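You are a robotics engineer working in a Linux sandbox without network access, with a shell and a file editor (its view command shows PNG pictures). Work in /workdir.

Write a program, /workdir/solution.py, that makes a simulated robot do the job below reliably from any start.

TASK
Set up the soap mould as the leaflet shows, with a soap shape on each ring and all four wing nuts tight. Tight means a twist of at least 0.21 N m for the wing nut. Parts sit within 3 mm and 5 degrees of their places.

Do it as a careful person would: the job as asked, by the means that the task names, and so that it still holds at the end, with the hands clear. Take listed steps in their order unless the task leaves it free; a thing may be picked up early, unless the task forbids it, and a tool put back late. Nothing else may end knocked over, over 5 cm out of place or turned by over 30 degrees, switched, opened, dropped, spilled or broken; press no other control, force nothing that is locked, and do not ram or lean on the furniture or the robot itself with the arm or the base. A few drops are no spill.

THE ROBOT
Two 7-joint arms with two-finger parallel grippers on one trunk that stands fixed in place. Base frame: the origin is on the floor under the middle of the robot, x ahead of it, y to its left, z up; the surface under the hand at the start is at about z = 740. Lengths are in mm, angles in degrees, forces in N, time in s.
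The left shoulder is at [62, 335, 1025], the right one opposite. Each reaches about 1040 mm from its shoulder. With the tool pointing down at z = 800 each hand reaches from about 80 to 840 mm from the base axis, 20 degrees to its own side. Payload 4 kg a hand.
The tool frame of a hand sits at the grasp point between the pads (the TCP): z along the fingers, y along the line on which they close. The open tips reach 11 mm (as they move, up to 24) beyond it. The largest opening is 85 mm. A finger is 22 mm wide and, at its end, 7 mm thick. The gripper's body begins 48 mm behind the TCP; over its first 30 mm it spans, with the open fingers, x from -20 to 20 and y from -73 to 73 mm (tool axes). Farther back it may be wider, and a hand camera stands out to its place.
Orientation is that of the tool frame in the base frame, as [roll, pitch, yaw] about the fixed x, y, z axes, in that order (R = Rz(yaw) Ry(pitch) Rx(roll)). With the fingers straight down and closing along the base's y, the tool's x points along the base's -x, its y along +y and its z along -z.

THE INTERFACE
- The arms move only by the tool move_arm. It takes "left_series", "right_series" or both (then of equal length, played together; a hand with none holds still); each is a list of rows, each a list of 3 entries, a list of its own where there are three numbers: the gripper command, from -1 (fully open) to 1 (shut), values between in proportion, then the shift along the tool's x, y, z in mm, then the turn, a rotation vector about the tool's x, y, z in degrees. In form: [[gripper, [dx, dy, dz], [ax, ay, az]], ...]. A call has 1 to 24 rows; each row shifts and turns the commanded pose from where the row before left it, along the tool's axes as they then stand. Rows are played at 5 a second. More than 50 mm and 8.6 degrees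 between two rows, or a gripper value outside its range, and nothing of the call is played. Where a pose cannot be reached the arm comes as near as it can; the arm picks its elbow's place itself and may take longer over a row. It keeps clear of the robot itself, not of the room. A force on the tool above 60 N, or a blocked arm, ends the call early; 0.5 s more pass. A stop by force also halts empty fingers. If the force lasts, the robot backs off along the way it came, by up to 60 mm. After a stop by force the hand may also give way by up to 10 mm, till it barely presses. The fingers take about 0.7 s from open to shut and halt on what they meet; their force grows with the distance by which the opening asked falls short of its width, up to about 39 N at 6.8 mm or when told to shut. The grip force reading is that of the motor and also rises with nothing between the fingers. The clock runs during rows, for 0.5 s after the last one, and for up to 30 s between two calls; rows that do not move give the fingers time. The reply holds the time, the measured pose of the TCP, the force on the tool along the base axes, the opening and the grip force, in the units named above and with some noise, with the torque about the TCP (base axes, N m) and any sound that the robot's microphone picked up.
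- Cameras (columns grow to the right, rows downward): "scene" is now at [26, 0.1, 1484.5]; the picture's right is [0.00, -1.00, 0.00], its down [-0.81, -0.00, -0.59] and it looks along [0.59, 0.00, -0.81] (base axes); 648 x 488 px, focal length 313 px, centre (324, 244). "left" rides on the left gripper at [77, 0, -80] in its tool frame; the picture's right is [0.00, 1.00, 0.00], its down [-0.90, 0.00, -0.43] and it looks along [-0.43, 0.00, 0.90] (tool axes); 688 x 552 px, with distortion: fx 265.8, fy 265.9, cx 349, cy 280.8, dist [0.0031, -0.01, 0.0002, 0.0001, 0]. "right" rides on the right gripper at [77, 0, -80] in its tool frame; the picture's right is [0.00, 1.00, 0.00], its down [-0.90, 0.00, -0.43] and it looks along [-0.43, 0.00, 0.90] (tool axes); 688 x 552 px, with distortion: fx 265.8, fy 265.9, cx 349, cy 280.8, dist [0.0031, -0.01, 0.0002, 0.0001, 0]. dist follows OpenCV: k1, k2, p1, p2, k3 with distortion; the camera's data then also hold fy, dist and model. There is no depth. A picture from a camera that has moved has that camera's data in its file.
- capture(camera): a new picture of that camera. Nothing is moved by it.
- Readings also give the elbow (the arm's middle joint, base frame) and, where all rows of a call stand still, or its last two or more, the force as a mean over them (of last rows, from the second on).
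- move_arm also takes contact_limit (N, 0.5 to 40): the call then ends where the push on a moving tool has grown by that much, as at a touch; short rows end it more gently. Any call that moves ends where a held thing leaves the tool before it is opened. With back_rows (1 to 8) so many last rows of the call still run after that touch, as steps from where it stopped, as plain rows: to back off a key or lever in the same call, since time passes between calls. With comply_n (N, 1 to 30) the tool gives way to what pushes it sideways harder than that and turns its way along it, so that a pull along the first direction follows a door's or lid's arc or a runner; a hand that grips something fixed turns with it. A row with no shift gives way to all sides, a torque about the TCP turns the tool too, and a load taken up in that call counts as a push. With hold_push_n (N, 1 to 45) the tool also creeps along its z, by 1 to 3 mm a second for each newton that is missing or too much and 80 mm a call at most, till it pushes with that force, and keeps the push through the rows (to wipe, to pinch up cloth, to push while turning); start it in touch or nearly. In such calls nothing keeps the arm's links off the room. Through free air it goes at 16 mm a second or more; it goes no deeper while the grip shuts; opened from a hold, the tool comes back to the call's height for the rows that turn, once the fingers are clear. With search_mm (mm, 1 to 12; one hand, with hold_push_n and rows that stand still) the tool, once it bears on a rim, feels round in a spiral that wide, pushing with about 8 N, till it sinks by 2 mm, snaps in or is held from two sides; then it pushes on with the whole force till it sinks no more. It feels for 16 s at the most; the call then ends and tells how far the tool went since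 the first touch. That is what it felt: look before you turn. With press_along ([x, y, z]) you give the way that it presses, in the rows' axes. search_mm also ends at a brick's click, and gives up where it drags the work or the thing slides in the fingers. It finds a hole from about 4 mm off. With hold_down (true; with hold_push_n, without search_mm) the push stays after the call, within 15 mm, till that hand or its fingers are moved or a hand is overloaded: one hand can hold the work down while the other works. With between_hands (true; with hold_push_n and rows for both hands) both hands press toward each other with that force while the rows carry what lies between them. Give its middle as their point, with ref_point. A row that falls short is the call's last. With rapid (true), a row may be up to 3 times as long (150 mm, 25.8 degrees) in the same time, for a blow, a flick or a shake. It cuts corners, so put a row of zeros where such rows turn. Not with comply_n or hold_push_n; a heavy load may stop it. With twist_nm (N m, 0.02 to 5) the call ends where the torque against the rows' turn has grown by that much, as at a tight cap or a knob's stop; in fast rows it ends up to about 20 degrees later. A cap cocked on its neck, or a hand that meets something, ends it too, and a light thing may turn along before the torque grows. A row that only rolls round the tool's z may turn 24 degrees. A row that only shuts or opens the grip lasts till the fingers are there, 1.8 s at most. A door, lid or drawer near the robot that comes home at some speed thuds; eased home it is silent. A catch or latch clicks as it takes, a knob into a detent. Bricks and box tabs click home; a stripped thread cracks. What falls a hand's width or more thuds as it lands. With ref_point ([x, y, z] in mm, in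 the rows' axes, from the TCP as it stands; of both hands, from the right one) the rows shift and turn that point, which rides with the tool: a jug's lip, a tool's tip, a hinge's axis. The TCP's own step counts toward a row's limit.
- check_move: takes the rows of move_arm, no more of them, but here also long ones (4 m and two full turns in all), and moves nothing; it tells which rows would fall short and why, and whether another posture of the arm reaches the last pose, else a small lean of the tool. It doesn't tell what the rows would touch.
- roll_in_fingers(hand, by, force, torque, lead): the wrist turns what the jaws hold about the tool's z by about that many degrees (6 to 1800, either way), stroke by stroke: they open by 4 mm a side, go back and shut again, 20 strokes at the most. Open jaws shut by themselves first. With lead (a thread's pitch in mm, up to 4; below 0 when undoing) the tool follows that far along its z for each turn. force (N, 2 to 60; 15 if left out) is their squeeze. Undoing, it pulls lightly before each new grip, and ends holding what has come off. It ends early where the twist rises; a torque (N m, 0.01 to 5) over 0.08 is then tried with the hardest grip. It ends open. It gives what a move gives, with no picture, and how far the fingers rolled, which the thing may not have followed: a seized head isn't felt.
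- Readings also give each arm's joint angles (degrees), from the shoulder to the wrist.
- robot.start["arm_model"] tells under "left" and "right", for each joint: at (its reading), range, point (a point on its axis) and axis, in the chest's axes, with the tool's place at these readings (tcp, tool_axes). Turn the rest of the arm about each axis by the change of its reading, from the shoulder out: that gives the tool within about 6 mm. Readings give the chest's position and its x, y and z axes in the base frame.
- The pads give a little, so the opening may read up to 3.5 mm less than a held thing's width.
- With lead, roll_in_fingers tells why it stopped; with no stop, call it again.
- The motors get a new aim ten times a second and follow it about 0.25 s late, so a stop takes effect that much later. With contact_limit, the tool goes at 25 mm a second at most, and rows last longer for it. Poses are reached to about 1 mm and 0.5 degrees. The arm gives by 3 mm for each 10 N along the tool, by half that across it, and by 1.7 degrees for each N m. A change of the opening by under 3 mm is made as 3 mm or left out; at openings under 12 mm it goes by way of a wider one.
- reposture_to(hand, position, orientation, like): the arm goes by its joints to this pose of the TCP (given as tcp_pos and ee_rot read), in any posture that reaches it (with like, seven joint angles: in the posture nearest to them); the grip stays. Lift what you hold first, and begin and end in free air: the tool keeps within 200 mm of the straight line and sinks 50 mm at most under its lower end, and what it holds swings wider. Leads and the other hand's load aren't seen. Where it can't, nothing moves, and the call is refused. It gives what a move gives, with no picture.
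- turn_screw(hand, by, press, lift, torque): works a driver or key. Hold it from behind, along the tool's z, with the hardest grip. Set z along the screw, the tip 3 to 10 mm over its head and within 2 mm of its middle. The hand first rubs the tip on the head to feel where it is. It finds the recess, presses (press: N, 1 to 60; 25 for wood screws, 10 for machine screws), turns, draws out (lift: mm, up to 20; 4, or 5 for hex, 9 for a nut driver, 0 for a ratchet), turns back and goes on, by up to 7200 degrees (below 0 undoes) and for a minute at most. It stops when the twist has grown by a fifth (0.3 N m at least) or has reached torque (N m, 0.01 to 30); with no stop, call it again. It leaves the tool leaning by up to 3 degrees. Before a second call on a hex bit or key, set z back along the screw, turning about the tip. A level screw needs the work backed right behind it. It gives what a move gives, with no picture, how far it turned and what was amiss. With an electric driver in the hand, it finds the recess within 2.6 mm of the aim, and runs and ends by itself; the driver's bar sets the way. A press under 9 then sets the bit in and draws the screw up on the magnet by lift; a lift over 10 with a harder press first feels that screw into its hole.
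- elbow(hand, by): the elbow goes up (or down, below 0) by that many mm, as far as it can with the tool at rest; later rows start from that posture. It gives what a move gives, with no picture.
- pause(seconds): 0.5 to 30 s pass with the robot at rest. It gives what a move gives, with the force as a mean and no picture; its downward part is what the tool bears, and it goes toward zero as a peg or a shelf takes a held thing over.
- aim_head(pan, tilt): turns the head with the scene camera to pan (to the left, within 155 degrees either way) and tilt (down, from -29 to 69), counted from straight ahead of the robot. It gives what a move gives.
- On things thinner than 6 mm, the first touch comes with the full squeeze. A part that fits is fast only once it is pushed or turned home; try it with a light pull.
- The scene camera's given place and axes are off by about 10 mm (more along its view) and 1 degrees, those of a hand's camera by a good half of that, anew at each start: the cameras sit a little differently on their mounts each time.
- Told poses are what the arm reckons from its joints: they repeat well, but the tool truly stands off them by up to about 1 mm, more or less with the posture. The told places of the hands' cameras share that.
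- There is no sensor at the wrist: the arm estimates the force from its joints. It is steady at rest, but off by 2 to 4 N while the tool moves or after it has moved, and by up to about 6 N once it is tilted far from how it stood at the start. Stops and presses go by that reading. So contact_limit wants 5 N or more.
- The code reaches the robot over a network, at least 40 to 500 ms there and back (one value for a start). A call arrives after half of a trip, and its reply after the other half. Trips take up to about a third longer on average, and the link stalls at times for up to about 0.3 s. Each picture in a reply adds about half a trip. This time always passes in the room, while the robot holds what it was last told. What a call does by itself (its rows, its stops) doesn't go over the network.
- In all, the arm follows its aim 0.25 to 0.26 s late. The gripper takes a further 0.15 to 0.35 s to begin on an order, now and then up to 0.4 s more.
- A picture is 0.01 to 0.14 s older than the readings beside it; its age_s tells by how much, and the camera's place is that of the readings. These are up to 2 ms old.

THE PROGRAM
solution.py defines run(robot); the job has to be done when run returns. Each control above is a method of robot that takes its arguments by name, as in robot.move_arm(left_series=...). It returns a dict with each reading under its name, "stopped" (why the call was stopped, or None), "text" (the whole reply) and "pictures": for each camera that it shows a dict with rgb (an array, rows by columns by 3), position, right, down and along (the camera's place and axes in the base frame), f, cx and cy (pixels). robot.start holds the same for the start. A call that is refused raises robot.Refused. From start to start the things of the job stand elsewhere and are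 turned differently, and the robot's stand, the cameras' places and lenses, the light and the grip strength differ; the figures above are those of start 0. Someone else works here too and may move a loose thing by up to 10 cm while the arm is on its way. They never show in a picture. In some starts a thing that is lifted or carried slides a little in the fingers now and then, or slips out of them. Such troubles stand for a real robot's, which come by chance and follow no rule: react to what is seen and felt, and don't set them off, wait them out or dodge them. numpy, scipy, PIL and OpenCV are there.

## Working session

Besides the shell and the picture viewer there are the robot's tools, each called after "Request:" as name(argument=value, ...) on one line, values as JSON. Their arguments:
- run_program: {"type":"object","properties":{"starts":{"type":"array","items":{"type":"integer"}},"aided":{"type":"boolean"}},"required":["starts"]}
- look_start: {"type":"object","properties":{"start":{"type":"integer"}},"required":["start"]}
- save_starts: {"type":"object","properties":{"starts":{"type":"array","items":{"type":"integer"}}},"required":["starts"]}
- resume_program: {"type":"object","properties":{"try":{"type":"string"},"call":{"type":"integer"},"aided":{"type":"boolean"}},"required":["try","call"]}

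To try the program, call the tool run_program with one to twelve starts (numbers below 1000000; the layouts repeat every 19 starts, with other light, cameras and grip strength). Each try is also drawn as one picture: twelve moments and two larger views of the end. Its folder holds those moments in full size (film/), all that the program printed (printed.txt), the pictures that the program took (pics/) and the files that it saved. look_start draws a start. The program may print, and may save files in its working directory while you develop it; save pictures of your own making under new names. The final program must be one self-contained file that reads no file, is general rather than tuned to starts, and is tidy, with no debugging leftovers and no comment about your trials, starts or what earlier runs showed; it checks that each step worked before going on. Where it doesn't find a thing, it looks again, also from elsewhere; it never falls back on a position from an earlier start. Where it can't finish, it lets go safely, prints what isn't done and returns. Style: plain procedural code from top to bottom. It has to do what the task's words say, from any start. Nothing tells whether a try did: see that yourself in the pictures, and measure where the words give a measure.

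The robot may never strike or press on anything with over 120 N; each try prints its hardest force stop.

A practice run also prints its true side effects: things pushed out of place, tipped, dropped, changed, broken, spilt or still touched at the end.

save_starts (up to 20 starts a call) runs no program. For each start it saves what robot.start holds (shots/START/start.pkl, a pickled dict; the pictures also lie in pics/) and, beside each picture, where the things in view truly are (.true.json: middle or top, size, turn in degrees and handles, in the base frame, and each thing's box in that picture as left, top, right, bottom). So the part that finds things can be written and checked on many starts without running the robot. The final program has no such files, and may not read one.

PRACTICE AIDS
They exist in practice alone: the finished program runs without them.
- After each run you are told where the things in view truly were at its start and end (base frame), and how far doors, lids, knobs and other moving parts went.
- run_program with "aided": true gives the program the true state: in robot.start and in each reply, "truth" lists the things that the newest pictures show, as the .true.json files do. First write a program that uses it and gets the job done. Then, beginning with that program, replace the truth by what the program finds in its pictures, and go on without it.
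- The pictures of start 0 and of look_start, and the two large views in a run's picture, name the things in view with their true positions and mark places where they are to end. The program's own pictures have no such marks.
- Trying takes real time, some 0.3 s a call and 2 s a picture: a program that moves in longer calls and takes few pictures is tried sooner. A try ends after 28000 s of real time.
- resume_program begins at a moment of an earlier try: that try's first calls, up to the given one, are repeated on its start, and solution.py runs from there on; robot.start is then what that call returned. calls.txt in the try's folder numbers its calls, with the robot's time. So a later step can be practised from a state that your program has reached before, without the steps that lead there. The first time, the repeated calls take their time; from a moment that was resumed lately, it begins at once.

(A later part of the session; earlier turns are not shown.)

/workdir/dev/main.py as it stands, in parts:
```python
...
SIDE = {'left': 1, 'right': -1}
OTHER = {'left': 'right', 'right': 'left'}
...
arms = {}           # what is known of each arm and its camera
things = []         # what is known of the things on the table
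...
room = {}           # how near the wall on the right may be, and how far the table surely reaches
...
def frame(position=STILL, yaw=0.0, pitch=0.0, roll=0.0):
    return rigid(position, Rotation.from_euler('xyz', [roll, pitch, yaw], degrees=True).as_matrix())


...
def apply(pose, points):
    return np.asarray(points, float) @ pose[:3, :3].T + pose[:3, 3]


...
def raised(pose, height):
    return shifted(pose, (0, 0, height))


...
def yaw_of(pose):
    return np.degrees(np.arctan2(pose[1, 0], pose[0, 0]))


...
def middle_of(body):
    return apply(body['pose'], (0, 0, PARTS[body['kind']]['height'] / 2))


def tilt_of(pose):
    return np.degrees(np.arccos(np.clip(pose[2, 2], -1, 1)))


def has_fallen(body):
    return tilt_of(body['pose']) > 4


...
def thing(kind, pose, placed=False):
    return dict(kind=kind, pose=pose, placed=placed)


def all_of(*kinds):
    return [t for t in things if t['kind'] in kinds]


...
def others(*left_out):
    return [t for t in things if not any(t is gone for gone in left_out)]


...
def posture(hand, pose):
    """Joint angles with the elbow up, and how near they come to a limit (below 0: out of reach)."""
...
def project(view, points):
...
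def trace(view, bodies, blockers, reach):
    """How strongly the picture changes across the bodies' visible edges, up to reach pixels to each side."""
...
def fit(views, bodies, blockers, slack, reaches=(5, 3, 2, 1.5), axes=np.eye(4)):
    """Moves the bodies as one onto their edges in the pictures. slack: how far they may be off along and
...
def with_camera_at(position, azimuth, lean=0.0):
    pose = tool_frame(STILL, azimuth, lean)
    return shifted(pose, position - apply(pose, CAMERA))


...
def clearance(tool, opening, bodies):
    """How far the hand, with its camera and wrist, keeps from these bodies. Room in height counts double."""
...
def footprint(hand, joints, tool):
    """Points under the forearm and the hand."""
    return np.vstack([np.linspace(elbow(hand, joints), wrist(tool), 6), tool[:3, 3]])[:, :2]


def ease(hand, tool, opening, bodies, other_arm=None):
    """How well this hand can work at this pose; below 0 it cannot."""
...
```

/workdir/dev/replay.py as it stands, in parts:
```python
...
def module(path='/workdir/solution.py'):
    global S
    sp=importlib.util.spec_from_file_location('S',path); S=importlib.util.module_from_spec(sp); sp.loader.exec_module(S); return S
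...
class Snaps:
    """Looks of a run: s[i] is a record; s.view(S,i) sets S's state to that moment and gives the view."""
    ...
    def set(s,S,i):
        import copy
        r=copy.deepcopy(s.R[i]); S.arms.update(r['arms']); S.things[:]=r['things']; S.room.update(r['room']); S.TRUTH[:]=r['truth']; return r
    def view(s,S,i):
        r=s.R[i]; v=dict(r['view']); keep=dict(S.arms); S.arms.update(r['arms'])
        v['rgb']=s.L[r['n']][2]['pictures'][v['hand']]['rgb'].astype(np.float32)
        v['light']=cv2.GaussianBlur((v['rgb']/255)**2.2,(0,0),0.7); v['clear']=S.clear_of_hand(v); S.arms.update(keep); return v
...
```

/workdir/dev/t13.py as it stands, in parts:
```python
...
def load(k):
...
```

```bash
cd /workdir; cat > /tmp/t.py <<'EOF'
import sys; sys.path.insert(0,'/workdir/dev')
from replay import *
from itertools import product
S=module()
for run,kind in (('029_start40','cross divider'),('029_start44','end wall')):
    s=Snaps(run)
    for i,r in enumerate(s.R):
        if r['caller']=='see_held' and r['body']['kind']==kind and s.R[i+1]['caller']!='side_view':
            r=s.set(S,i); busy=S.arms[r['view']['hand']]; hand=S.OTHER[r['view']['hand']]
            target=S.raised(r['view']['tool']@r['body']['held'],-20)
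            other=S.footprint(S.OTHER[hand],busy['joints'],busy['tool']); print(run,target[:3,3],S.yaw_of(target),'leaflet',S.all_of('leaflet')[0]['pose'][:2,3],other.round().tolist())
            for direction,(reach,lean) in product(range(0,360,15),((350,-15),(370,-28))):
                b=abs(np.sin(np.radians(direction-S.yaw_of(target))))
                pose=S.with_camera_at(S.apply(S.frame(target[:3,3],direction),(reach,0,240)),direction,lean)
                if b>0.3 and S.SIDE[hand]*(pose[1,3]-target[1,3])>0:
                    j,m=S.posture(hand,pose)
                    print(direction,lean,'b %.2f'%b,pose[:3,3].round(),'ease %.0f'%S.ease(hand,pose,85,S.things,other),'margin %.0f/%.0f'%(m,S.posture(hand,S.raised(pose,120))[1]),'gap %.0f'%(np.linalg.norm(S.footprint(hand,j,pose)[:,None]-other,axis=2).min()-230),'clear %.0f'%S.clearance(pose,85,S.things))
            break
EOF
OMP_NUM_THREADS=1 python3 /tmp/t.py; grep -c "WATCH FAILED" runs/029*/debug.txt
```

```text
029_start40 [403.71 -52.18 837.78] 90.12079119063802 leaflet [693.78 -43.9 ] [[285.0, -207.0], [309.0, -158.0], [332.0, -110.0], [356.0, -61.0], [379.0, -12.0], [403.0, 36.0], [404.0, -28.0]]
15 -15 b 0.97 [ 650.   14. 1020.] ease -405 margin -337/-401 gap -119 clear 98
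15 -28 b 0.97 [ 659.   16. 1043.] ease -463 margin -415/-459 gap -114 clear 89
30 -15 b 0.87 [ 624.   75. 1020.] ease -285 margin 0/-281 gap -60 clear 98
30 -28 b 0.87 [ 633.   80. 1043.] ease -341 margin -242/-337 gap -55 clear 89
45 -15 b 0.71 [ 584.  128. 1020.] ease -10 margin 21/-6 gap -35 clear 141
45 -28 b 0.71 [ 591.  135. 1043.] ease -119 margin 5/-115 gap -18 clear 129
60 -15 b 0.50 [ 531.  169. 1020.] ease -46 margin 33/12 gap -46 clear 196
60 -28 b 0.50 [ 536.  177. 1043.] ease -2 margin 22/2 gap -36 clear 191
120 -15 b 0.50 [ 276.  169. 1020.] ease -47 margin 20/14 gap -47 clear 369
120 -28 b 0.50 [ 271.  177. 1043.] ease -38 margin 14/19 gap -37 clear 411
135 -15 b 0.71 [ 223.  128. 1020.] ease -22 margin -13/-18 gap -28 clear 369
135 -28 b 0.71 [ 217.  135. 1043.] ease -140 margin -44/-136 gap -19 clear 412
150 -15 b 0.86 [ 183.   75. 1020.] ease -15 margin 24/33 gap -15 clear 369
150 -28 b 0.86 [ 175.   80. 1043.] ease -6 margin 18/39 gap -5 clear 412
165 -15 b 0.97 [ 157.   14. 1020.] ease -18 margin 33/33 gap -18 clear 370
165 -28 b 0.97 [ 148.   16. 1043.] ease -9 margin 30/31 gap -8 clear 413
180 -15 b 1.00 [ 149.  -52. 1020.] ease -38 margin 46/27 gap -38 clear 370
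180 -28 b 1.00 [ 139.  -52. 1043.] ease -30 margin 40/22 gap -30 clear 413
029_start44 [339.3   95.87 839.29] -88.26579779268735 leaflet [684.15 118.08] [[265.0, -85.0], [279.0, -27.0], [293.0, 31.0], [307.0, 89.0], [321.0, 147.0], [335.0, 205.0], [339.0, 100.0]]
15 -15 b 0.97 [ 586.  162. 1022.] ease -27 margin 12/-23 gap -175 clear 102
15 -28 b 0.97 [ 595.  164. 1045.] ease -270 margin -30/-266 gap -147 clear 93
30 -15 b 0.88 [ 560.  223. 1022.] ease -7 margin 21/-3 gap -139 clear 127
30 -28 b 0.88 [ 568.  228. 1045.] ease -94 margin -1/-90 gap -113 clear 115
45 -15 b 0.73 [ 520.  276. 1022.] ease -111 margin 28/7 gap -110 clear 161
45 -28 b 0.73 [ 526.  283. 1045.] ease -15 margin 11/-11 gap -85 clear 150
60 -15 b 0.53 [ 467.  317. 1022.] ease -77 margin 35/14 gap -76 clear 214
60 -28 b 0.53 [ 472.  325. 1045.] ease -3 margin 21/1 gap -49 clear 207
120 -15 b 0.47 [ 212.  317. 1022.] ease -64 margin 14/25 gap -63 clear 372
120 -28 b 0.47 [ 207.  325. 1045.] ease -55 margin 14/14 gap -54 clear 415
135 -15 b 0.69 [ 159.  276. 1022.] ease -90 margin -73/-86 gap -40 clear 372
135 -28 b 0.69 [ 152.  283. 1045.] ease -6 margin 10/-2 gap -31 clear 415
150 -15 b 0.85 [ 119.  223. 1022.] ease -90 margin -2/-86 gap -13 clear 372
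150 -28 b 0.85 [ 110.  228. 1045.] ease -4 margin 11/10 gap -4 clear 415
165 -15 b 0.96 [  93.  162. 1022.] ease -4 margin 17/25 gap -4 clear 372
165 -28 b 0.96 [  84.  164. 1045.] ease 38 margin 18/15 gap 6 clear 415
180 -15 b 1.00 [  84.   96. 1022.] ease -12 margin 26/24 gap -12 clear 372
180 -28 b 1.00 [  75.   96. 1045.] ease -3 margin 28/15 gap -2 clear 415
runs/029_start40/debug.txt:0
runs/029_start44/debug.txt:0
runs/029_start46/debug.txt:0
runs/029_start50/debug.txt:0
runs/029_start53/debug.txt:0
runs/029_start54/debug.txt:0
```

```bash
cd /workdir; cat > dev/t18.py <<'EOF'
# groove side of fallen walls
import sys; sys.path.insert(0,'/workdir/dev')
from replay import *
import glob,re
S=module(); out=[]
for run in ['028_start14']+[p.split('/')[-1] for p in sorted(glob.glob('/workdir/runs/029*'))]:
    s=Snaps(run); seen=set()
    for i,r in enumerate(s.R):
        if i>=4 and s.R[i-1]['caller']=='look_from' and s.R[i-1]['above']=='look_from_all_sides' and not(r['above']=='look_from_all_sides'):
            for k,b in enumerate(r['things']):
                key=(b['kind'],tuple((b['pose'][:2,3]/30).round()))
                if S.has_fallen(b) and key not in seen:
                    seen.add(key); vs=[s.view(S,j) for j in range(i-4,i)]
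                    tr=[t for j in range(i-4,i) for t in s.L[s.R[j]['n']][2]['truth']]
                    for v in vs: v['rgb']=v['rgb'].astype(np.uint8); del v['light']
                    out.append((run,vs,r,k,tr,s.R[i-1])); print(run,r['n'],b['kind'],S.middle_of(b).round(),round(S.tilt_of(b['pose'])))
pickle.dump(out,open('/workdir/dev/fallen2.pkl','wb'))
EOF
OMP_NUM_THREADS=1 python3 dev/t18.py
```

```text
028_start14 37 end wall [382. -86. 776.] 15
028_start14 65 end wall [381. -76. 760.] 107
029_start40 133 long wall [357. 312. 750.] 90
029_start40 215 end wall [ 526. -200.  751.] 71
029_start44 212 end wall [488. -69. 789.] 23
029_start44 651 flower [510.  57. 772.] 88
029_start46 250 end wall [ 421. -196.  763.] 91
029_start46 864 wing nut [461. 178. 747.] 92
029_start50 250 end wall [ 469. -326.  765.] 94
029_start53 134 long wall [309.  86. 750.] 87
029_start53 216 end wall [499.   9. 808.] 23
```

```bash
cd /workdir; ls -la src dev/fallen2.pkl; grep -n "def watch" -A20 src/f_handle.py; cat > /tmp/t.py <<'EOF'
import sys; sys.path.insert(0,'/workdir/dev')
from replay import *
from itertools import product
S=module()
for run,kind in (('029_start40','cross divider'),('029_start44','end wall')):
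    s=Snaps(run)
    for i,r in enumerate(s.R):
        if r['caller']=='see_held' and r['body']['kind']==kind and s.R[i+1]['caller']!='side_view':
            r=s.set(S,i); busy=S.arms[r['view']['hand']]; hand=S.OTHER[r['view']['hand']]
            target=S.raised(r['view']['tool']@r['body']['held'],-20)
            other=S.footprint(S.OTHER[hand],busy['joints'],busy['tool']); print(run)
            for direction,(reach,lean,high) in product(range(0,360,15),((410,-10,220),(420,-20,220),(450,-15,220),(450,-28,220),(480,-25,220))):
                b=abs(np.sin(np.radians(direction-S.yaw_of(target))))
                pose=S.with_camera_at(S.apply(S.frame(target[:3,3],direction),(reach,0,high)),direction,lean)
                e=S.ease(hand,pose,85,S.things,other)
                if b>0.4 and S.SIDE[hand]*(pose[1,3]-target[1,3])>0 and e>-8:
                    print(direction,reach,lean,'b %.2f'%b,pose[:3,3].round(),'ease %.0f'%e)
            break
EOF
OMP_NUM_THREADS=1 python3 /tmp/t.py
```

```text
-rw-r--r-- 1 agent agent 67328816 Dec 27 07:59 dev/fallen2.pkl

src:
total 120
drwxr-xr-x 2 agent agent  4096 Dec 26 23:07 .
drwxr-xr-x 8 agent agent  4096 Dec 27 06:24 ..
-rw-r--r-- 1 agent agent 12716 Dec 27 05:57 a_parts.py
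-rw-r--r-- 1 agent agent 10361 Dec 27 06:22 b_arms.py
-rw-r--r-- 1 agent agent 23931 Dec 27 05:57 c_see.py
-rw-r--r-- 1 agent agent 12562 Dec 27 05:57 d_survey.py
-rw-r--r-- 1 agent agent 12045 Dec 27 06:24 e_grip.py
-rw-r--r-- 1 agent agent 17086 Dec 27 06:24 f_handle.py
-rw-r--r-- 1 agent agent  4394 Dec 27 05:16 g_nuts.py
-rw-r--r-- 1 agent agent  2948 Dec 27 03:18 z_run.py
33:def watch(robot, hand, target):
34-    """Posts this hand's camera to see an upright plate from the side. False if there is no room."""
35-    busy = arms[OTHER[hand]]
36-    other_arm, options = footprint(OTHER[hand], busy['joints'], busy['tool']), []
37-    for direction, (reach, lean) in product(range(0, 360, 15), ((350, -15), (370, -28))):
38-        broadside = abs(np.sin(np.radians(direction - yaw_of(target))))
39-        pose = with_camera_at(apply(frame(target[:3, 3], direction), (reach, 0, 240)), direction, lean)
40-        if broadside > 0.45 and SIDE[hand] * (pose[1, 3] - target[1, 3]) > 0 and pose[0, 3] > 230:
41-            score = ease(hand, pose, 85, things, other_arm)
42-            if score > 25:
43-                options.append((score + 15 * broadside, pose))
44-    if options:
45-        arms[hand]['parked'] = False
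46-        if not glide(robot, hand, way_to(hand, max(options, key=lambda option: option[0])[1])):
47-            return True
48-        print('      WATCH FAILED')  # dev
49-    park(robot, hand)
50-    return False
51-
52-
53-def side_view(robot, hand, held):
029_start40
60 410 -10 b 0.50 [564. 225. 992.] ease 43
60 420 -20 b 0.50 [ 564.  225. 1009.] ease 34
60 450 -15 b 0.50 [ 581.  255. 1000.] ease 36
60 450 -28 b 0.50 [ 576.  246. 1023.] ease -8
120 410 -10 b 0.50 [244. 225. 992.] ease 40
120 420 -20 b 0.50 [ 244.  225. 1009.] ease 38
120 450 -15 b 0.50 [ 226.  255. 1000.] ease 37
120 450 -28 b 0.50 [ 231.  246. 1023.] ease 35
120 480 -25 b 0.50 [ 216.  274. 1018.] ease 36
150 410 -10 b 0.86 [126. 108. 992.] ease 44
150 420 -20 b 0.86 [ 126.  108. 1009.] ease 42
150 450 -15 b 0.86 [  96.  125. 1000.] ease 42
150 450 -28 b 0.86 [ 105.  120. 1023.] ease 40
150 480 -25 b 0.86 [  78.  136. 1018.] ease 41
165 410 -10 b 0.97 [ 94.  31. 992.] ease 51
165 420 -20 b 0.97 [  94.   31. 1009.] ease 51
165 450 -15 b 0.97 [  61.   40. 1000.] ease 51
165 450 -28 b 0.97 [  71.   37. 1023.] ease 51
165 480 -25 b 0.97 [  40.   45. 1018.] ease 51
180 410 -10 b 1.00 [ 83. -52. 992.] ease 51
180 420 -20 b 1.00 [  83.  -52. 1009.] ease 51
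180 450 -15 b 1.00 [  49.  -52. 1000.] ease 51
180 450 -28 b 1.00 [  59.  -52. 1023.] ease 46
180 480 -25 b 1.00 [  27.  -52. 1018.] ease 46
029_start44
30 410 -10 b 0.88 [617. 256. 994.] ease -6
45 450 -15 b 0.73 [ 590.  347. 1002.] ease -6
60 450 -28 b 0.53 [ 512.  394. 1025.] ease -8
120 410 -10 b 0.47 [179. 373. 994.] ease -1
120 420 -20 b 0.47 [ 179.  373. 1010.] ease -1
120 450 -15 b 0.47 [ 162.  403. 1002.] ease 40
120 450 -28 b 0.47 [ 167.  394. 1025.] ease 36
120 480 -25 b 0.47 [ 151.  422. 1019.] ease 37
135 420 -20 b 0.69 [ 113.  322. 1010.] ease -2
135 450 -28 b 0.69 [  96.  339. 1025.] ease -6
135 480 -25 b 0.69 [  73.  362. 1019.] ease -3
150 410 -10 b 0.85 [ 62. 256. 994.] ease 34
150 420 -20 b 0.85 [  62.  256. 1010.] ease 36
150 450 -15 b 0.85 [  32.  273. 1002.] ease -6
165 410 -10 b 0.96 [ 30. 179. 994.] ease 41
165 420 -20 b 0.96 [  30.  179. 1010.] ease 43
165 450 -15 b 0.96 [  -4.  188. 1002.] ease 44
165 450 -28 b 0.96 [   7.  185. 1025.] ease 38
165 480 -25 b 0.96 [ -24.  193. 1019.] ease 39
180 410 -10 b 1.00 [ 19.  96. 994.] ease 51
180 420 -20 b 1.00 [  19.   96. 1010.] ease 48
180 450 -15 b 1.00 [ -16.   96. 1002.] ease 50
180 450 -28 b 1.00 [  -5.   96. 1025.] ease 40
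180 480 -25 b 1.00 [ -37.   96. 1019.] ease 41
```

```bash
cd /workdir; cat > dev/t19.py <<'EOF'
import sys; sys.path.insert(0,'/workdir/dev')
from replay import *
S=module(); ims=[]
def cases():
    for run,vs,r,k,tr,prev in pickle.load(open('/workdir/dev/fallen2.pkl','rb')):
        for v in vs: v['rgb']=v['rgb'].astype(np.float32); v['light']=cv2.GaussianBlur((v['rgb']/255)**2.2,(0,0),0.7)
        S.arms.update(r['arms']); S.things[:]=r['things']; S.room.update(r['room'])
        yield run,vs,S.things[k],tr
if __name__=='__main__':
  for run,vs,b,tr in cases():
    if not b['kind'].endswith('wall'): continue
    known=[t for t in S.others(b) if t['kind']!='rack']; out=[]
    for flip in (0,1):
        c=S.thing(b['kind'],b['pose']@(S.frame((0,0,40),roll=180) if flip else np.eye(4)))
        sup=S.fit(vs,[c],known,S.ANYHOW,(3,2,1.5)); w=sum(t['weights'].sum() for t in (S.trace(v,[c],known,1.5) for v in vs) if t)
        out.append('groove z %+.2f support %.3f weight %.0f net %.0f'%(c['pose'][2,1],sup,w,(sup-0.5)*w))
    print(run,b['kind'],out)
    v=vs[1]; p=S.project(v,S.middle_of(b)).astype(int); im=np.pad(v['rgb'][...,::-1],((150,150),(150,150),(0,0)))
    ims.append(im[p[1]:p[1]+300,p[0]:p[0]+300].astype(np.uint8))
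  while len(ims)%5: ims.append(ims[0]*0)
  cv2.imwrite('/workdir/dev/g.png',np.vstack([np.hstack(ims[k:k+5]) for k in range(0,len(ims),5)]))
EOF
OMP_NUM_THREADS=1 python3 dev/t19.py
```

```text
028_start14 end wall ['groove z -0.22 support 0.418 weight 415 net -34', 'groove z +0.23 support 0.592 weight 338 net 31']
028_start14 end wall ['groove z -0.95 support 0.838 weight 375 net 127', 'groove z +0.96 support 0.793 weight 511 net 149']
029_start40 long wall ['groove z +1.00 support 0.922 weight 860 net 363', 'groove z -1.00 support 0.906 weight 569 net 231']
029_start40 end wall ['groove z -0.94 support 0.938 weight 415 net 182', 'groove z +0.92 support 0.744 weight 405 net 99']
029_start44 end wall ['groove z -0.00 support 0.948 weight 485 net 217', 'groove z +0.00 support 0.831 weight 348 net 115']
029_start46 end wall ['groove z -1.00 support 0.850 weight 362 net 127', 'groove z +1.00 support 0.751 weight 464 net 116']
029_start50 end wall ['groove z +1.00 support 0.930 weight 490 net 211', 'groove z -1.00 support 0.876 weight 419 net 157']
029_start53 long wall ['groove z -1.00 support 0.849 weight 610 net 213', 'groove z +1.00 support 0.914 weight 785 net 325']
029_start53 end wall ['groove z +0.04 support 0.885 weight 496 net 191', 'groove z -0.04 support 0.783 weight 321 net 91']
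```

View /workdir/dev/g.png

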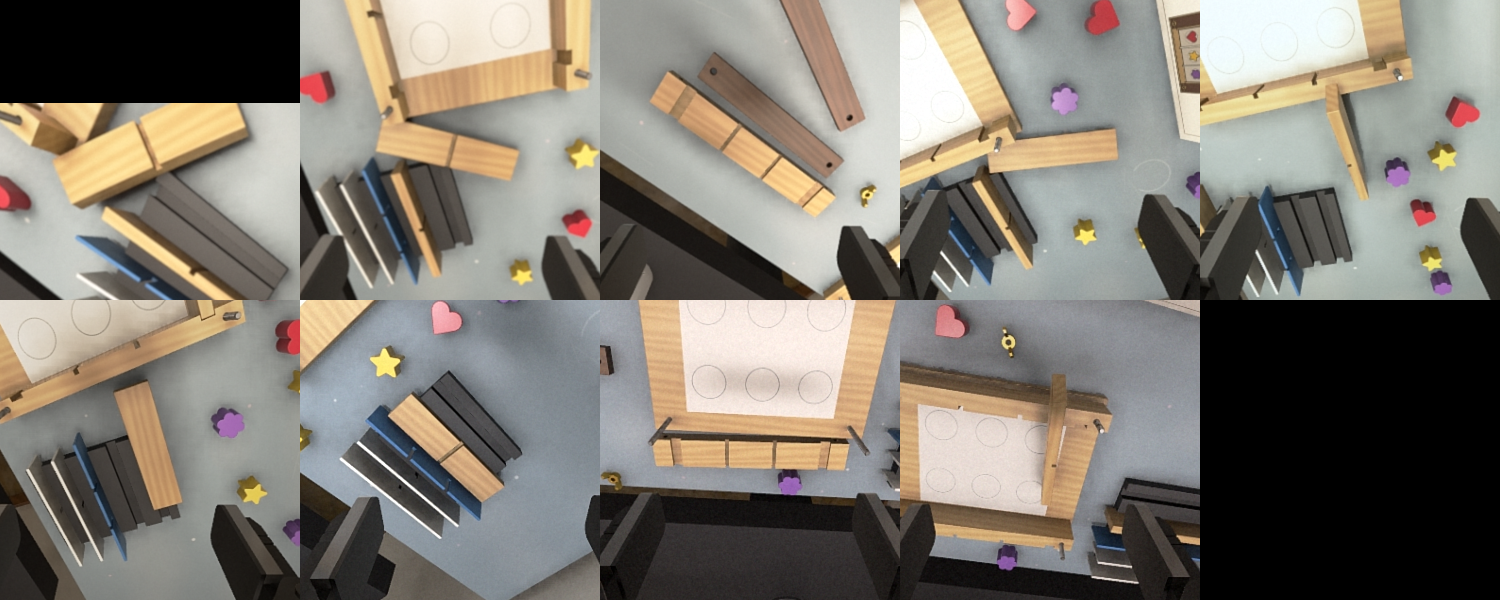

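```bash
cd /workdir && wc -l src/*.py && cat src/a_parts.py src/b_arms.py
```

```text
  308 src/a_parts.py
  252 src/b_arms.py
  441 src/c_see.py
  252 src/d_survey.py
  215 src/e_grip.py
  341 src/f_handle.py
  101 src/g_nuts.py
   68 src/z_run.py
 1978 total
"""Sets up the soap mould as its leaflet shows.

The hand cameras are calibrated on the mould base. Each part is then found by its
colour and outline, measured by fitting its edges, gripped, measured again in the
hand, lined up over its place and felt home. Lengths are in mm, angles in degrees.
"""
from contextlib import suppress
from itertools import product

import cv2
import numpy as np
from scipy.linalg import block_diag
from scipy.optimize import least_squares
from scipy.spatial import ConvexHull
from scipy.spatial.transform import Rotation

TABLE = 740.0       # height of the table top
FLOOR = 18.0        # heights from here on are over the underside of the mould base
LINER = 18.3
RIM = 58.0
CLAMP_TOP = 70.0
THREAD = 76.0       # how far down a nut slides on its stud before the thread takes it
STUD_TOP = 83.0
RACK = 8.0          # how far the rack holds its parts over the table
HUB = 14.7          # a nut's width across its hub
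STUDS = [(x, y) for x in (-112, 112) for y in (-90, 90)]
RINGS = np.array([(x, y) for x in (-62, 0, 62) for y in (-41, 41)])
HANDS = ('left', 'right')
SIDE = {'left': 1, 'right': -1}
OTHER = {'left': 'right', 'right': 'left'}
STILL = [0.0, 0.0, 0.0]

arms = {}           # what is known of each arm and its camera
things = []         # what is known of the things on the table
last_seen = {}      # for each kind, the last pose of a part that is no longer where it was
room = {}           # how near the wall on the right may be, and how far the table surely reaches


class Trouble(Exception):
    """A step did not work."""


# ---------------------------------------------------------------- poses

def rigid(position, axes):
    pose = np.eye(4)
    pose[:3, :3], pose[:3, 3] = axes, position
    return pose


def frame(position=STILL, yaw=0.0, pitch=0.0, roll=0.0):
    return rigid(position, Rotation.from_euler('xyz', [roll, pitch, yaw], degrees=True).as_matrix())


def tool_frame(position, azimuth, lean=0.0):
    """Fingers down with the camera on the side of azimuth; a lean turns its view away from them."""
    return frame(position, azimuth, -lean) @ np.diag([1.0, -1, -1, 1])


def apply(pose, points):
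    return np.asarray(points, float) @ pose[:3, :3].T + pose[:3, 3]


def inverse(pose):
    return np.linalg.inv(pose)


def shifted(pose, shift):
    return frame(shift) @ pose


def raised(pose, height):
    return shifted(pose, (0, 0, height))


def twisted(pose, twist):
    """The pose after a shift and a turn (radians) about its own origin, both in base axes."""
    result = shifted(pose, twist[:3])
    result[:3, :3] = Rotation.from_rotvec(twist[3:]).as_matrix() @ pose[:3, :3]
    return result


def twist_between(start, end):
    turn = Rotation.from_matrix(end[:3, :3] @ start[:3, :3].T).as_rotvec()
    return np.r_[end[:3, 3] - start[:3, 3], turn]


def yaw_of(pose):
    return np.degrees(np.arctan2(pose[1, 0], pose[0, 0]))


def wrap(angle, period=360.0):
    return (angle + period / 2) % period - period / 2


def distance(a, b, lever):
    """How far two poses differ, a turn counting by its effect at this lever."""
    return np.linalg.norm(twist_between(a, b) * np.repeat((1, lever), 3))


def apart(a, b):
    return np.linalg.norm(a[:2, 3] - b[:2, 3])


# ---------------------------------------------------------------- the parts
# A part's frame has its origin under its middle, x along its length and z up.

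def rectangle(x, y):
    return np.array([(-x, -y), (x, -y), (x, y), (-x, y)], float)


def arc(x, y, radius, start=0, end=360, count=20):
    angles = np.radians(np.linspace(start, end, count, endpoint=end - start < 360))
    return np.c_[x + radius * np.cos(angles), y + radius * np.sin(angles)]


def turned_copies(points, count):
    spatial = np.c_[points, np.zeros(len(points))]
    return np.vstack([apply(frame(yaw=360 * k / count), spatial)[:, :2] for k in range(count)])


def loop(outline, z, weight=1.0):
    """Edges round an outline, as rows of start, end and weight."""
    points = np.c_[outline, np.full(len(outline), z)]
    return np.c_[points, np.roll(points, -1, 0), np.full(len(points), weight)]


def prism(outline, low, high, low_weight=0.3):
    count = len(outline)
    uprights = np.c_[outline, np.full(count, low), outline, np.full(count, high), np.full(count, 0.6)]
    return np.vstack([loop(outline, high), loop(outline, low, low_weight), uprights])


def plate(profile, half_thickness):
    """Edges of an upright plate with this side view."""
    edges = prism(np.array(profile, float), -half_thickness, half_thickness)[:, [0, 2, 1, 3, 5, 4, 6]]
    edges[:, 6] = np.where(np.maximum(edges[:, 2], edges[:, 5]) > 0, 1.0, 0.3)
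    return edges


def part(top, height, colour, period, edges, solids, posts=(), bulk=None):
    """top: outline seen from above; period: the turn after which it looks the same; solids: boxes
    that hide what lies behind them; posts: upright cylinders; bulk: boxes to keep the hand out of."""
    bulk = bulk or [(*top.min(0), 0, *top.max(0), height)]
    bulk += [(x - radius, y - radius, 0, x + radius, y + radius, high + 2) for x, y, radius, _, high in posts]
    return dict(top=top, height=height, colour=colour, period=period, edges=edges,
                solids=np.array(solids, float), posts=posts, bulk=np.array(bulk, float))


def wall(half_length, half_width, grooves, holes):
    outline = [(-half_length, -half_width), (half_length, -half_width), (half_length, half_width)]
    solids, last = [(-half_length, -half_width, 0, half_length, half_width - 5, 40)], half_length
    for middle, half in grooves:
        outline += [(middle + half, half_width), (middle + half, half_width - 5),
                    (middle - half, half_width - 5), (middle - half, half_width)]
        solids.append((middle + half, 0, 0, last, half_width, 40))
        last = middle - half
    outline.append((-half_length, half_width))
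    solids.append((-half_length, 0, 0, last, half_width, 40))
    edges = np.vstack([prism(np.array(outline, float), 0, 40)] + [loop(arc(x, 0, 3.5), 40) for x in holes])
    return part(rectangle(half_length, half_width), 40, 'pine', 360, edges, solids)


def divider(colour, stretches):
    """stretches: from where to where the plate has which lower and upper edge."""
    profile = [(x, low) for *ends, low, _ in stretches for x in ends]
    profile += [(x, high) for *ends, _, high in stretches for x in ends][::-1]
    profile = [point for point, before in zip(profile, [None] + profile) if point != before]
    solids = [(start, -1.8, low, end, 1.8, high) for start, end, low, high in stretches]
    return part(rectangle(stretches[-1][1], 2), 40, colour, 180, plate(profile, 1.8), solids)


def soap(outline, colour, period):
    middles = (outline + np.roll(outline, -1, 0)) / 2
    core = [(min(x, 0), min(y, 0), 0, max(x, 0), max(y, 0), 24) for x, y in middles[::3] * 0.9]
    edges = np.vstack([loop(outline, 24), loop(outline, 0, 0.3)])
    return part(outline, 24, colour, period, edges, core + [(-6, -6, 0, 6, 6, 24)])


def wing_nut():
    wing = np.array([(7.3, 1.3), (16.4, 9.1), (16.4, 15.1), (14.3, 17.6), (9.8, 17.6), (5.3, 9)])
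    wings = [np.delete(plate(wing * (side, 1), 1.6), [5, 11], 0) for side in (1, -1)]
    edges = np.vstack([loop(arc(0, 0, 7.5), 9), loop(arc(0, 0, 3.3), 9), loop(arc(0, 0, 7.5), 0, 0.4)] + wings)
    solids = [(-x, -y, 0, x, y, 9) for x, y in arc(0, 0, 7.5, 15, 75, 5)]
    for inner, outer, low, high in ((7, 9.5, 4, 11), (8, 12, 5.5, 13.2), (10, 14, 7.6, 17.2), (14, 16.1, 9, 14)):
        solids += [(inner, -1.6, low, outer, 1.6, high), (-outer, -1.6, low, -inner, 1.6, high)]
    top = turned_copies(np.array([(16.3, 2), (6.5, 3), (3, 7.3), (-3, 7.3), (-6.5, 3), (-16.3, 2)]), 2)
    return part(top, 9, 'brass', 180, edges, solids, [(0, 0, 7.5, 1, 8)], [(-16.4, -2, 0, 16.4, 2, 17.6)])


def on_sheet(points):
    """Points of the leaning leaflet, given to the right of and up from the middle of its foot."""
    right, up = np.moveaxis(np.asarray(points, float), -1, 0)
    return np.stack([up * np.sin(np.radians(30)), -right, 4 + up * np.cos(np.radians(30))], -1)


SHEET = on_sheet(rectangle(210, 148.5) + (0, 148.5))
PARTS = {
    'base': part(rectangle(132, 106), FLOOR, 'busy', 180,
                 np.vstack([loop(rectangle(90, 79), LINER), loop(rectangle(131.4, 105.4), FLOOR - 0.5, 0.7)]),
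                 [(x0, y0, 0, x1, y1, FLOOR - 1) for x0, x1 in ((-131, -90), (-90, 90), (90, 131))
                  for y0, y1 in ((-105, -79), (-79, 79), (79, 105))],
                 [(x, y, 3, FLOOR + 3, STUD_TOP - 2) for x, y in STUDS]),
    'leaflet': part(rectangle(40, 210) + (40, 0), 4, 'white', 360,
                    np.c_[SHEET, np.roll(SHEET, -1, 0), np.ones(4)],
                    [(k * 15 + 15, -210, 0, 170, 210, k * 26 + 26) for k in range(10)],
                    bulk=[(k * 15 - 8, -218, 0, 180, 218, k * 26 + 30) for k in range(10)]),
    'rack': part(rectangle(70, 92), 15, None, 180, None, [(-66, -80, 0, 66, 80, 14)]),
    'long wall': wall(127, 10, [(97, 6.5), (31, 2.5), (-31, 2.5), (-97, 6.5)], (-112, 112)),
    'end wall': wall(84, 5.7, [(0, 2.5)], ()),
    'long divider': divider('blue', [(-95, -33.5, 0, 39.7), (-33.5, -28.5, 0, 19.5), (-28.5, 28.5, 0, 39.7),
                                     (28.5, 33.5, 0, 19.5), (33.5, 95, 0, 39.7)]),
    'cross divider': divider('white', [(-84, -2.5, 0, 39.7), (-2.5, 2.5, 20.5, 39.7), (2.5, 84, 0, 39.7)]),
    'clamp bar': part(rectangle(101, 16), 12, 'brown', 180,
                      np.vstack([prism(rectangle(100.9, 15.9), 0, 12), loop(arc(-90, 0, 3.75), 12),
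                                 loop(arc(90, 0, 3.75), 12)]), [(-100.9, -15.9, 0, 100.9, 15.9, 12)]),
    'heart': soap(np.vstack([[(0, -15.5)], arc(8, 6.5, 9, -42, 150, 12), arc(-8, 6.5, 9, 30, 222, 12)]), 'red', 360),
    'star': soap(turned_copies(np.vstack([arc(0, 14.9, 2.1, 20, 160, 4), [(-5.5, 7.5)]]), 5), 'yellow', 72),
    'flower': soap(turned_copies(arc(0, 10.3, 6.2, 4, 176, 7)[:-1], 6), 'purple', 60),
    'stud': part(arc(0, 0, 3), 13, None, 360, np.vstack([loop(arc(0, 0, 2.1), 13), loop(arc(0, 0, 3), 0, 0.3)]),
                 [(-x, -y, 0, x, y, 9.5) for x, y in arc(0, 0, 3, 20, 70, 3)], [(0, 0, 3, 0, 9.5)]),
    'wing nut': wing_nut(),
}
SOAPS = ('heart', 'star', 'flower')
SAME_UPSIDE_DOWN = SOAPS + ('long wall', 'end wall', 'clamp bar')
RACKED = ('end wall', 'long divider', 'cross divider')


def size_of(kind):
    return np.abs(PARTS[kind]['top']).max()


def is_small(kind):
    return size_of(kind) < 30


def middle_of(body):
    return apply(body['pose'], (0, 0, PARTS[body['kind']]['height'] / 2))


def tilt_of(pose):
    return np.degrees(np.arccos(np.clip(pose[2, 2], -1, 1)))


def has_fallen(body):
    return tilt_of(body['pose']) > 4


def outline_at(kind, pose):
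    top = PARTS[kind]['top']
    return apply(pose, np.c_[top, np.zeros(len(top))])[:, :2]


def frame_points(kind):
    """Points along a part's edges, 4 mm apart at the most."""
    return np.vstack([np.linspace(edge[:3], edge[3:6], 2 + int(np.linalg.norm(edge[3:6] - edge[:3]) / 4))[1:]
                      for edge in PARTS[kind]['edges']])


def finger_tip(opening):
    """How far the tips reach beyond the TCP."""
    return 24.3 - 57.15 * (1 - np.sqrt(1 - ((opening / 2 - 5) / 57.15) ** 2))


def hand_boxes(opening):
    """The gripper as boxes in the tool frame."""
    tip, inner = finger_tip(opening), opening / 2
    finger = [(-11, inner, tip - 38, 11, inner + 7.5, tip), (-8, inner, tip - 38, 8, inner + 14, tip - 15),
              (-18, inner / 2 + 10, -60, 18, inner + 22, tip - 40), (-12, inner, -75, 12, inner / 2 + 52, tip - 44)]
    mirrored = [(x0, -y1, z0, x1, -y0, z1) for x0, y0, z0, x1, y1, z1 in finger]
    return np.array(finger + mirrored + [(-24, -40, -75, 24, 40, -55)])


WRIST_BOXES = np.array([(45, -25, -115, 105, 25, -62)]
                       + [(-x, -y, -330, x, y, -75) for x, y in ((48, 15), (36, 36), (15, 48))])
PARTS['hand'] = dict(bulk=np.vstack([hand_boxes(50), WRIST_BOXES]))


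def corners(box):
    return np.array([(box[i], box[j], box[k]) for i in (0, 3) for j in (1, 4) for k in (2, 5)], float)


def thing(kind, pose, placed=False):
    return dict(kind=kind, pose=pose, placed=placed)


def all_of(*kinds):
    return [t for t in things if t['kind'] in kinds]


def loose(*kinds):
    return [t for t in all_of(*kinds) if not t['placed']]


def mould():
    """The base and all that is set on it."""
    return all_of('base') + [t for t in things if t['placed']]


def others(*left_out):
    return [t for t in things if not any(t is gone for gone in left_out)]


def forget(body):
    last_seen[body['kind']] = body['pose']
    things[:] = others(body)


# ---------------------------------------------------------------- the arms

CARRY = TABLE + 150     # height of the TCP on its ways
ELBOW_ROOM = 85.0       # how far the elbow keeps from the wall
ELBOW_SHARE = {'left': -0.15, 'right': 0.0}     # how much of the hand's turn the elbow may take
REST = {'left': (330, 480, 1030), 'right': (330, -335, 1030)}
SHORT = 'unable to reach its goal'


def note(reply):
    for hand in HANDS:
        pose = frame(reply[hand + '_tcp_pos'])
        pose[:3, :3] = Rotation.from_euler('xyz', reply[hand + '_ee_rot'], degrees=True).as_matrix()
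        arms[hand].update(tool=pose, joints=np.array(reply[hand + '_joint angles']),
                          width=reply[hand + '_grip_width'], twist=reply[hand + '_wrist_torque'][2])
        arms[hand]['force'] = np.array(reply[hand + '_wrist_force'])  # dev
    return reply


def forward(hand, joints):
    """The tool's pose, and each joint's axis and a point on it."""
    model, pose, axes, points = arms[hand]['model'], arms[hand]['chest'], [], []
    given = np.array(model['axis']) / np.linalg.norm(model['axis'], axis=1)[:, None]
    turns = Rotation.from_rotvec(given * np.radians(joints - model['at'])[:, None]).as_matrix()
    for axis, point, turn in zip(given, np.array(model['point']), turns):
        axes.append(pose[:3, :3] @ axis)
        points.append(apply(pose, point))
        step = np.eye(4)
        step[:3, :3], step[:3, 3] = turn, point - turn @ point
        pose = pose @ step
    tool = np.eye(4)
    tool[:3, :3], tool[:3, 3] = np.array(model['tool_axes']).T, model['tcp']
    return pose @ tool, np.array(axes), np.array(points)


def elbow(hand, joints):
    return forward(hand, joints)[2][3]


def wrist(pose):
    return apply(pose, (0, 0, -310))


def bearing(hand, pose):
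    """The direction from the shoulder to the wrist."""
    offset = wrist(pose) - arms[hand]['shoulder']
    return np.degrees(np.arctan2(offset[1], offset[0]))


def wrist_turn(hand, pose):
    """How far the camera is turned from pointing away from the shoulder, in the last joint's sense."""
    return -SIDE[hand] * wrap(yaw_of(pose) - bearing(hand, pose))


def present_turn(hand):
    last = arms[hand]['joints'][6]
    return last + wrap(wrist_turn(hand, arms[hand]['tool']) - last)


def nudge(hand, joints, pose, free=1):
    """Joint angles nearer to this pose by the least motion of the free joints, and how far off the tool was."""
    tool, axes, points = forward(hand, joints)
    error = twist_between(tool, pose) * (1, 1, 1, 300, 300, 300)
    jacobian = np.vstack([np.cross(axes, tool[:3, 3] - points).T, 300 * axes.T]) * free
    step = np.linalg.solve(jacobian.T @ jacobian + 25 * np.eye(7), jacobian.T @ error)
    return joints + np.degrees(np.clip(step, -0.4, 0.4)), np.linalg.norm(error)


def posture(hand, pose):
    """Joint angles with the elbow up, and how near they come to a limit (below 0: out of reach)."""
    turn = wrist_turn(hand, pose)
    joints = np.array([-SIDE[hand] * bearing(hand, pose), 35, ELBOW_SHARE[hand] * turn, 85, 0, 60, turn])
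    for _ in range(25):
        joints, error = nudge(hand, joints, pose, (1, 1, 0, 1, 1, 1, 1))
        if error < 0.5:
            break
    limits = np.array(arms[hand]['model']['range'])
    return joints, np.minimum(joints - limits[:, 0], limits[:, 1] - joints).min() - error


def astray(hand, joints):
    """Whether the elbow has swung far from its top, or toward the wall."""
    shoulder, middle, end = forward(hand, joints)[2][[1, 3, 5]]
    aside = np.cross(end - shoulder, middle - shoulder)[2] / np.linalg.norm((end - shoulder)[:2])
    return abs(aside) > 130 or (aside < 0 and middle[1] < room['wall'] + ELBOW_ROOM)


def hand_corners(tool, opening):
    return apply(tool, np.vstack([corners(box) for box in np.vstack([hand_boxes(opening), WRIST_BOXES])]))


def off_wall(tool):
    return hand_corners(tool, 85)[:, 1].min() - room['wall']


def off_table(tool, opening):
    return hand_corners(tool, opening)[:, 2].min() - TABLE


def grip_for(opening):
    return float(np.clip(1 - 2 * opening / 85, -1, 1))


def steps_to(start, end, turn=None, length=45.0, angle=8.0):
    """Poses on the straight way, turning about the vertical by turn if it is given."""
    turn = wrap(yaw_of(end) - yaw_of(start)) if turn is None else turn
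    rest = Rotation.from_matrix((frame(yaw=turn) @ start)[:3, :3].T @ end[:3, :3]).as_rotvec()
    shift = end[:3, 3] - start[:3, 3]
    count = int(max(1, np.ceil(np.linalg.norm(shift) / length),
                    np.ceil((abs(turn) + np.degrees(np.linalg.norm(rest))) / angle)))
    poses = []
    for share in np.arange(1, count + 1) / count:
        pose = frame(start[:3, 3] + share * shift, share * turn)
        pose[:3, :3] = pose[:3, :3] @ start[:3, :3] @ Rotation.from_rotvec(share * rest).as_matrix()
        poses.append(pose)
    return poses


def play(robot, hand, rows, **options):
    """Plays rows of shift and turn. Returns why the hand stopped short, or None."""
    for first in range(0, len(rows), 24):
        series = [[arms[hand]['grip'], *row] for row in rows[first:first + 24]]
        stopped = note(robot.move_arm(**{hand + '_series': series}, **options))['stopped']
        if stopped:
            return stopped


def follow(robot, hand, goals, **options):
    """Goes through these poses. Returns why the hand stopped short, or None."""
    goals = list(goals)
    while goals:
        rows, last = [], arms[hand]['tool']
        while goals and len(rows) < 24:
            for pose in steps_to(last, goals.pop(0), length=48, angle=8.4):
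                step, last = inverse(last) @ pose, pose
                rows.append([step[:3, 3].tolist(), Rotation.from_matrix(step[:3, :3]).as_rotvec(degrees=True).tolist()])
        stopped = play(robot, hand, rows, **options)
        if stopped or distance(arms[hand]['tool'], last, 150) > 10:
            return stopped or SHORT


def glide(robot, hand, poses):
    """Follows these poses, raising the elbow wherever it is about to swing out."""
    while True:
        joints, count = arms[hand]['joints'], 0
        for pose in poses:
            joints = nudge(hand, nudge(hand, joints, pose)[0], pose)[0]
            if count > 1 and astray(hand, joints):
                break
            count += 1
        stopped, poses = follow(robot, hand, poses[:count]), poses[count:]
        if stopped or not poses:
            return stopped
        note(robot.elbow(hand=hand, by=200))


def move(robot, hand, goal, length=45.0, **options):
    return follow(robot, hand, steps_to(arms[hand]['tool'], goal, length=length), **options)


def check(stopped):
    if stopped:
        raise Trouble('the hand was ' + stopped)


def set_grip(robot, hand, opening):
    arms[hand]['grip'] = grip_for(opening)
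    play(robot, hand, [[STILL, STILL]])


def front_of_leaflet():
    return min([t['pose'][0, 3] - 90 for t in all_of('leaflet')], default=np.inf)


def way_to(hand, goal):
    """Up, back from the leaflet and out of a steep lean, across with the wrist turning the way it can, and down."""
    start = arms[hand]['tool']
    turn = (bearing(hand, goal) - SIDE[hand] * wrist_turn(hand, goal)
            - bearing(hand, start) + SIDE[hand] * present_turn(hand))
    front = np.inf if apart(start, goal) < 60 and abs(turn) < 30 else front_of_leaflet()
    high = [raised(pose, max(0, CARRY - pose[2, 3])) for pose in (start, goal)]
    back = [shifted(pose, (min(0, front - pose[0, 3]), 0, 0)) for pose in high]
    back = [pose if tilt_of(pose) > 140 else tool_frame(pose[:3, 3], yaw_of(pose)) for pose in back]
    across = steps_to(back[0], back[1], turn, length=40)
    shoulder = arms[hand]['shoulder'][:2]
    near = min([270] + [np.linalg.norm(wrist(pose)[:2] - shoulder) for pose in back])
    for pose in across:
        offset = wrist(pose)[:2] - shoulder
        pose[:2, 3] += offset * max(0, near / np.linalg.norm(offset) - 1)
        pose[1, 3] -= min(0, off_wall(pose))
    poses = []
    for leg in (steps_to(start, high[0]), steps_to(high[0], back[0]), across, steps_to(back[1], high[1]),
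                steps_to(high[1], goal)):
        last = poses[-1] if poses else start
        if len(leg) > 1 or not np.allclose(leg[0], last, atol=1e-3):
            poses += ([last] if poses else []) + leg
    return poses or [goal]


def straighten(robot, hand, pose):
    """Goes to this pose by the joints, in the planned posture. Where no way is found, it tries from nearby."""
    angles = Rotation.from_matrix(pose[:3, :3]).as_euler('xyz', degrees=True)
    for shift in ((20, 0, 15), (0, -20 * SIDE[hand], 15), (20, 0, 15), (0, -20 * SIDE[hand], 15)):
        try:
            return note(robot.reposture_to(hand=hand, position=pose[:3, 3].tolist(), orientation=angles.tolist(),
                                           like=posture(hand, pose)[0].tolist()))
        except robot.Refused:
            move(robot, hand, shifted(arms[hand]['tool'], shift))
    raise Trouble('the %s arm finds no way into its posture' % hand)


def backed(tool, way):
    return tool @ frame((0, 0, -way))


def aloft(hand, pose):
    """An easy pose high over the table, on the way to or from this one."""
    across = SIDE[hand] * np.clip(SIDE[hand] * pose[1, 3], 50, 330)
    return tool_frame((420, across, TABLE + 290), yaw_of(pose))


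def travel(robot, hand, goal):
    """Goes to a pose through free air, with the other hand out of the way."""
    park(robot, OTHER[hand])
    arms[hand]['parked'] = False
    stopped = glide(robot, hand, way_to(hand, goal))
    if stopped == SHORT:
        print('      SHORT', hand, goal[:3, 3].round(), arms[hand]['tool'][:3, 3].round(), arms[hand]['joints'])  # dev
        glide(robot, hand, way_to(hand, aloft(hand, arms[hand]['tool'])))
        straighten(robot, hand, aloft(hand, goal))
        stopped = glide(robot, hand, way_to(hand, goal))
    check(stopped)


def rest_pose(hand):
    return tool_frame(REST[hand], 90)


def park(robot, hand):
    if not arms[hand]['parked']:
        rest = rest_pose(hand)
        stopped = glide(robot, hand, way_to(hand, rest))
        if stopped or np.abs(arms[hand]['joints'] - posture(hand, rest)[0]).max() > 20:
            straighten(robot, hand, rest)
        arms[hand]['parked'] = True


def park_both(robot):
    for hand in HANDS:
        park(robot, hand)
```

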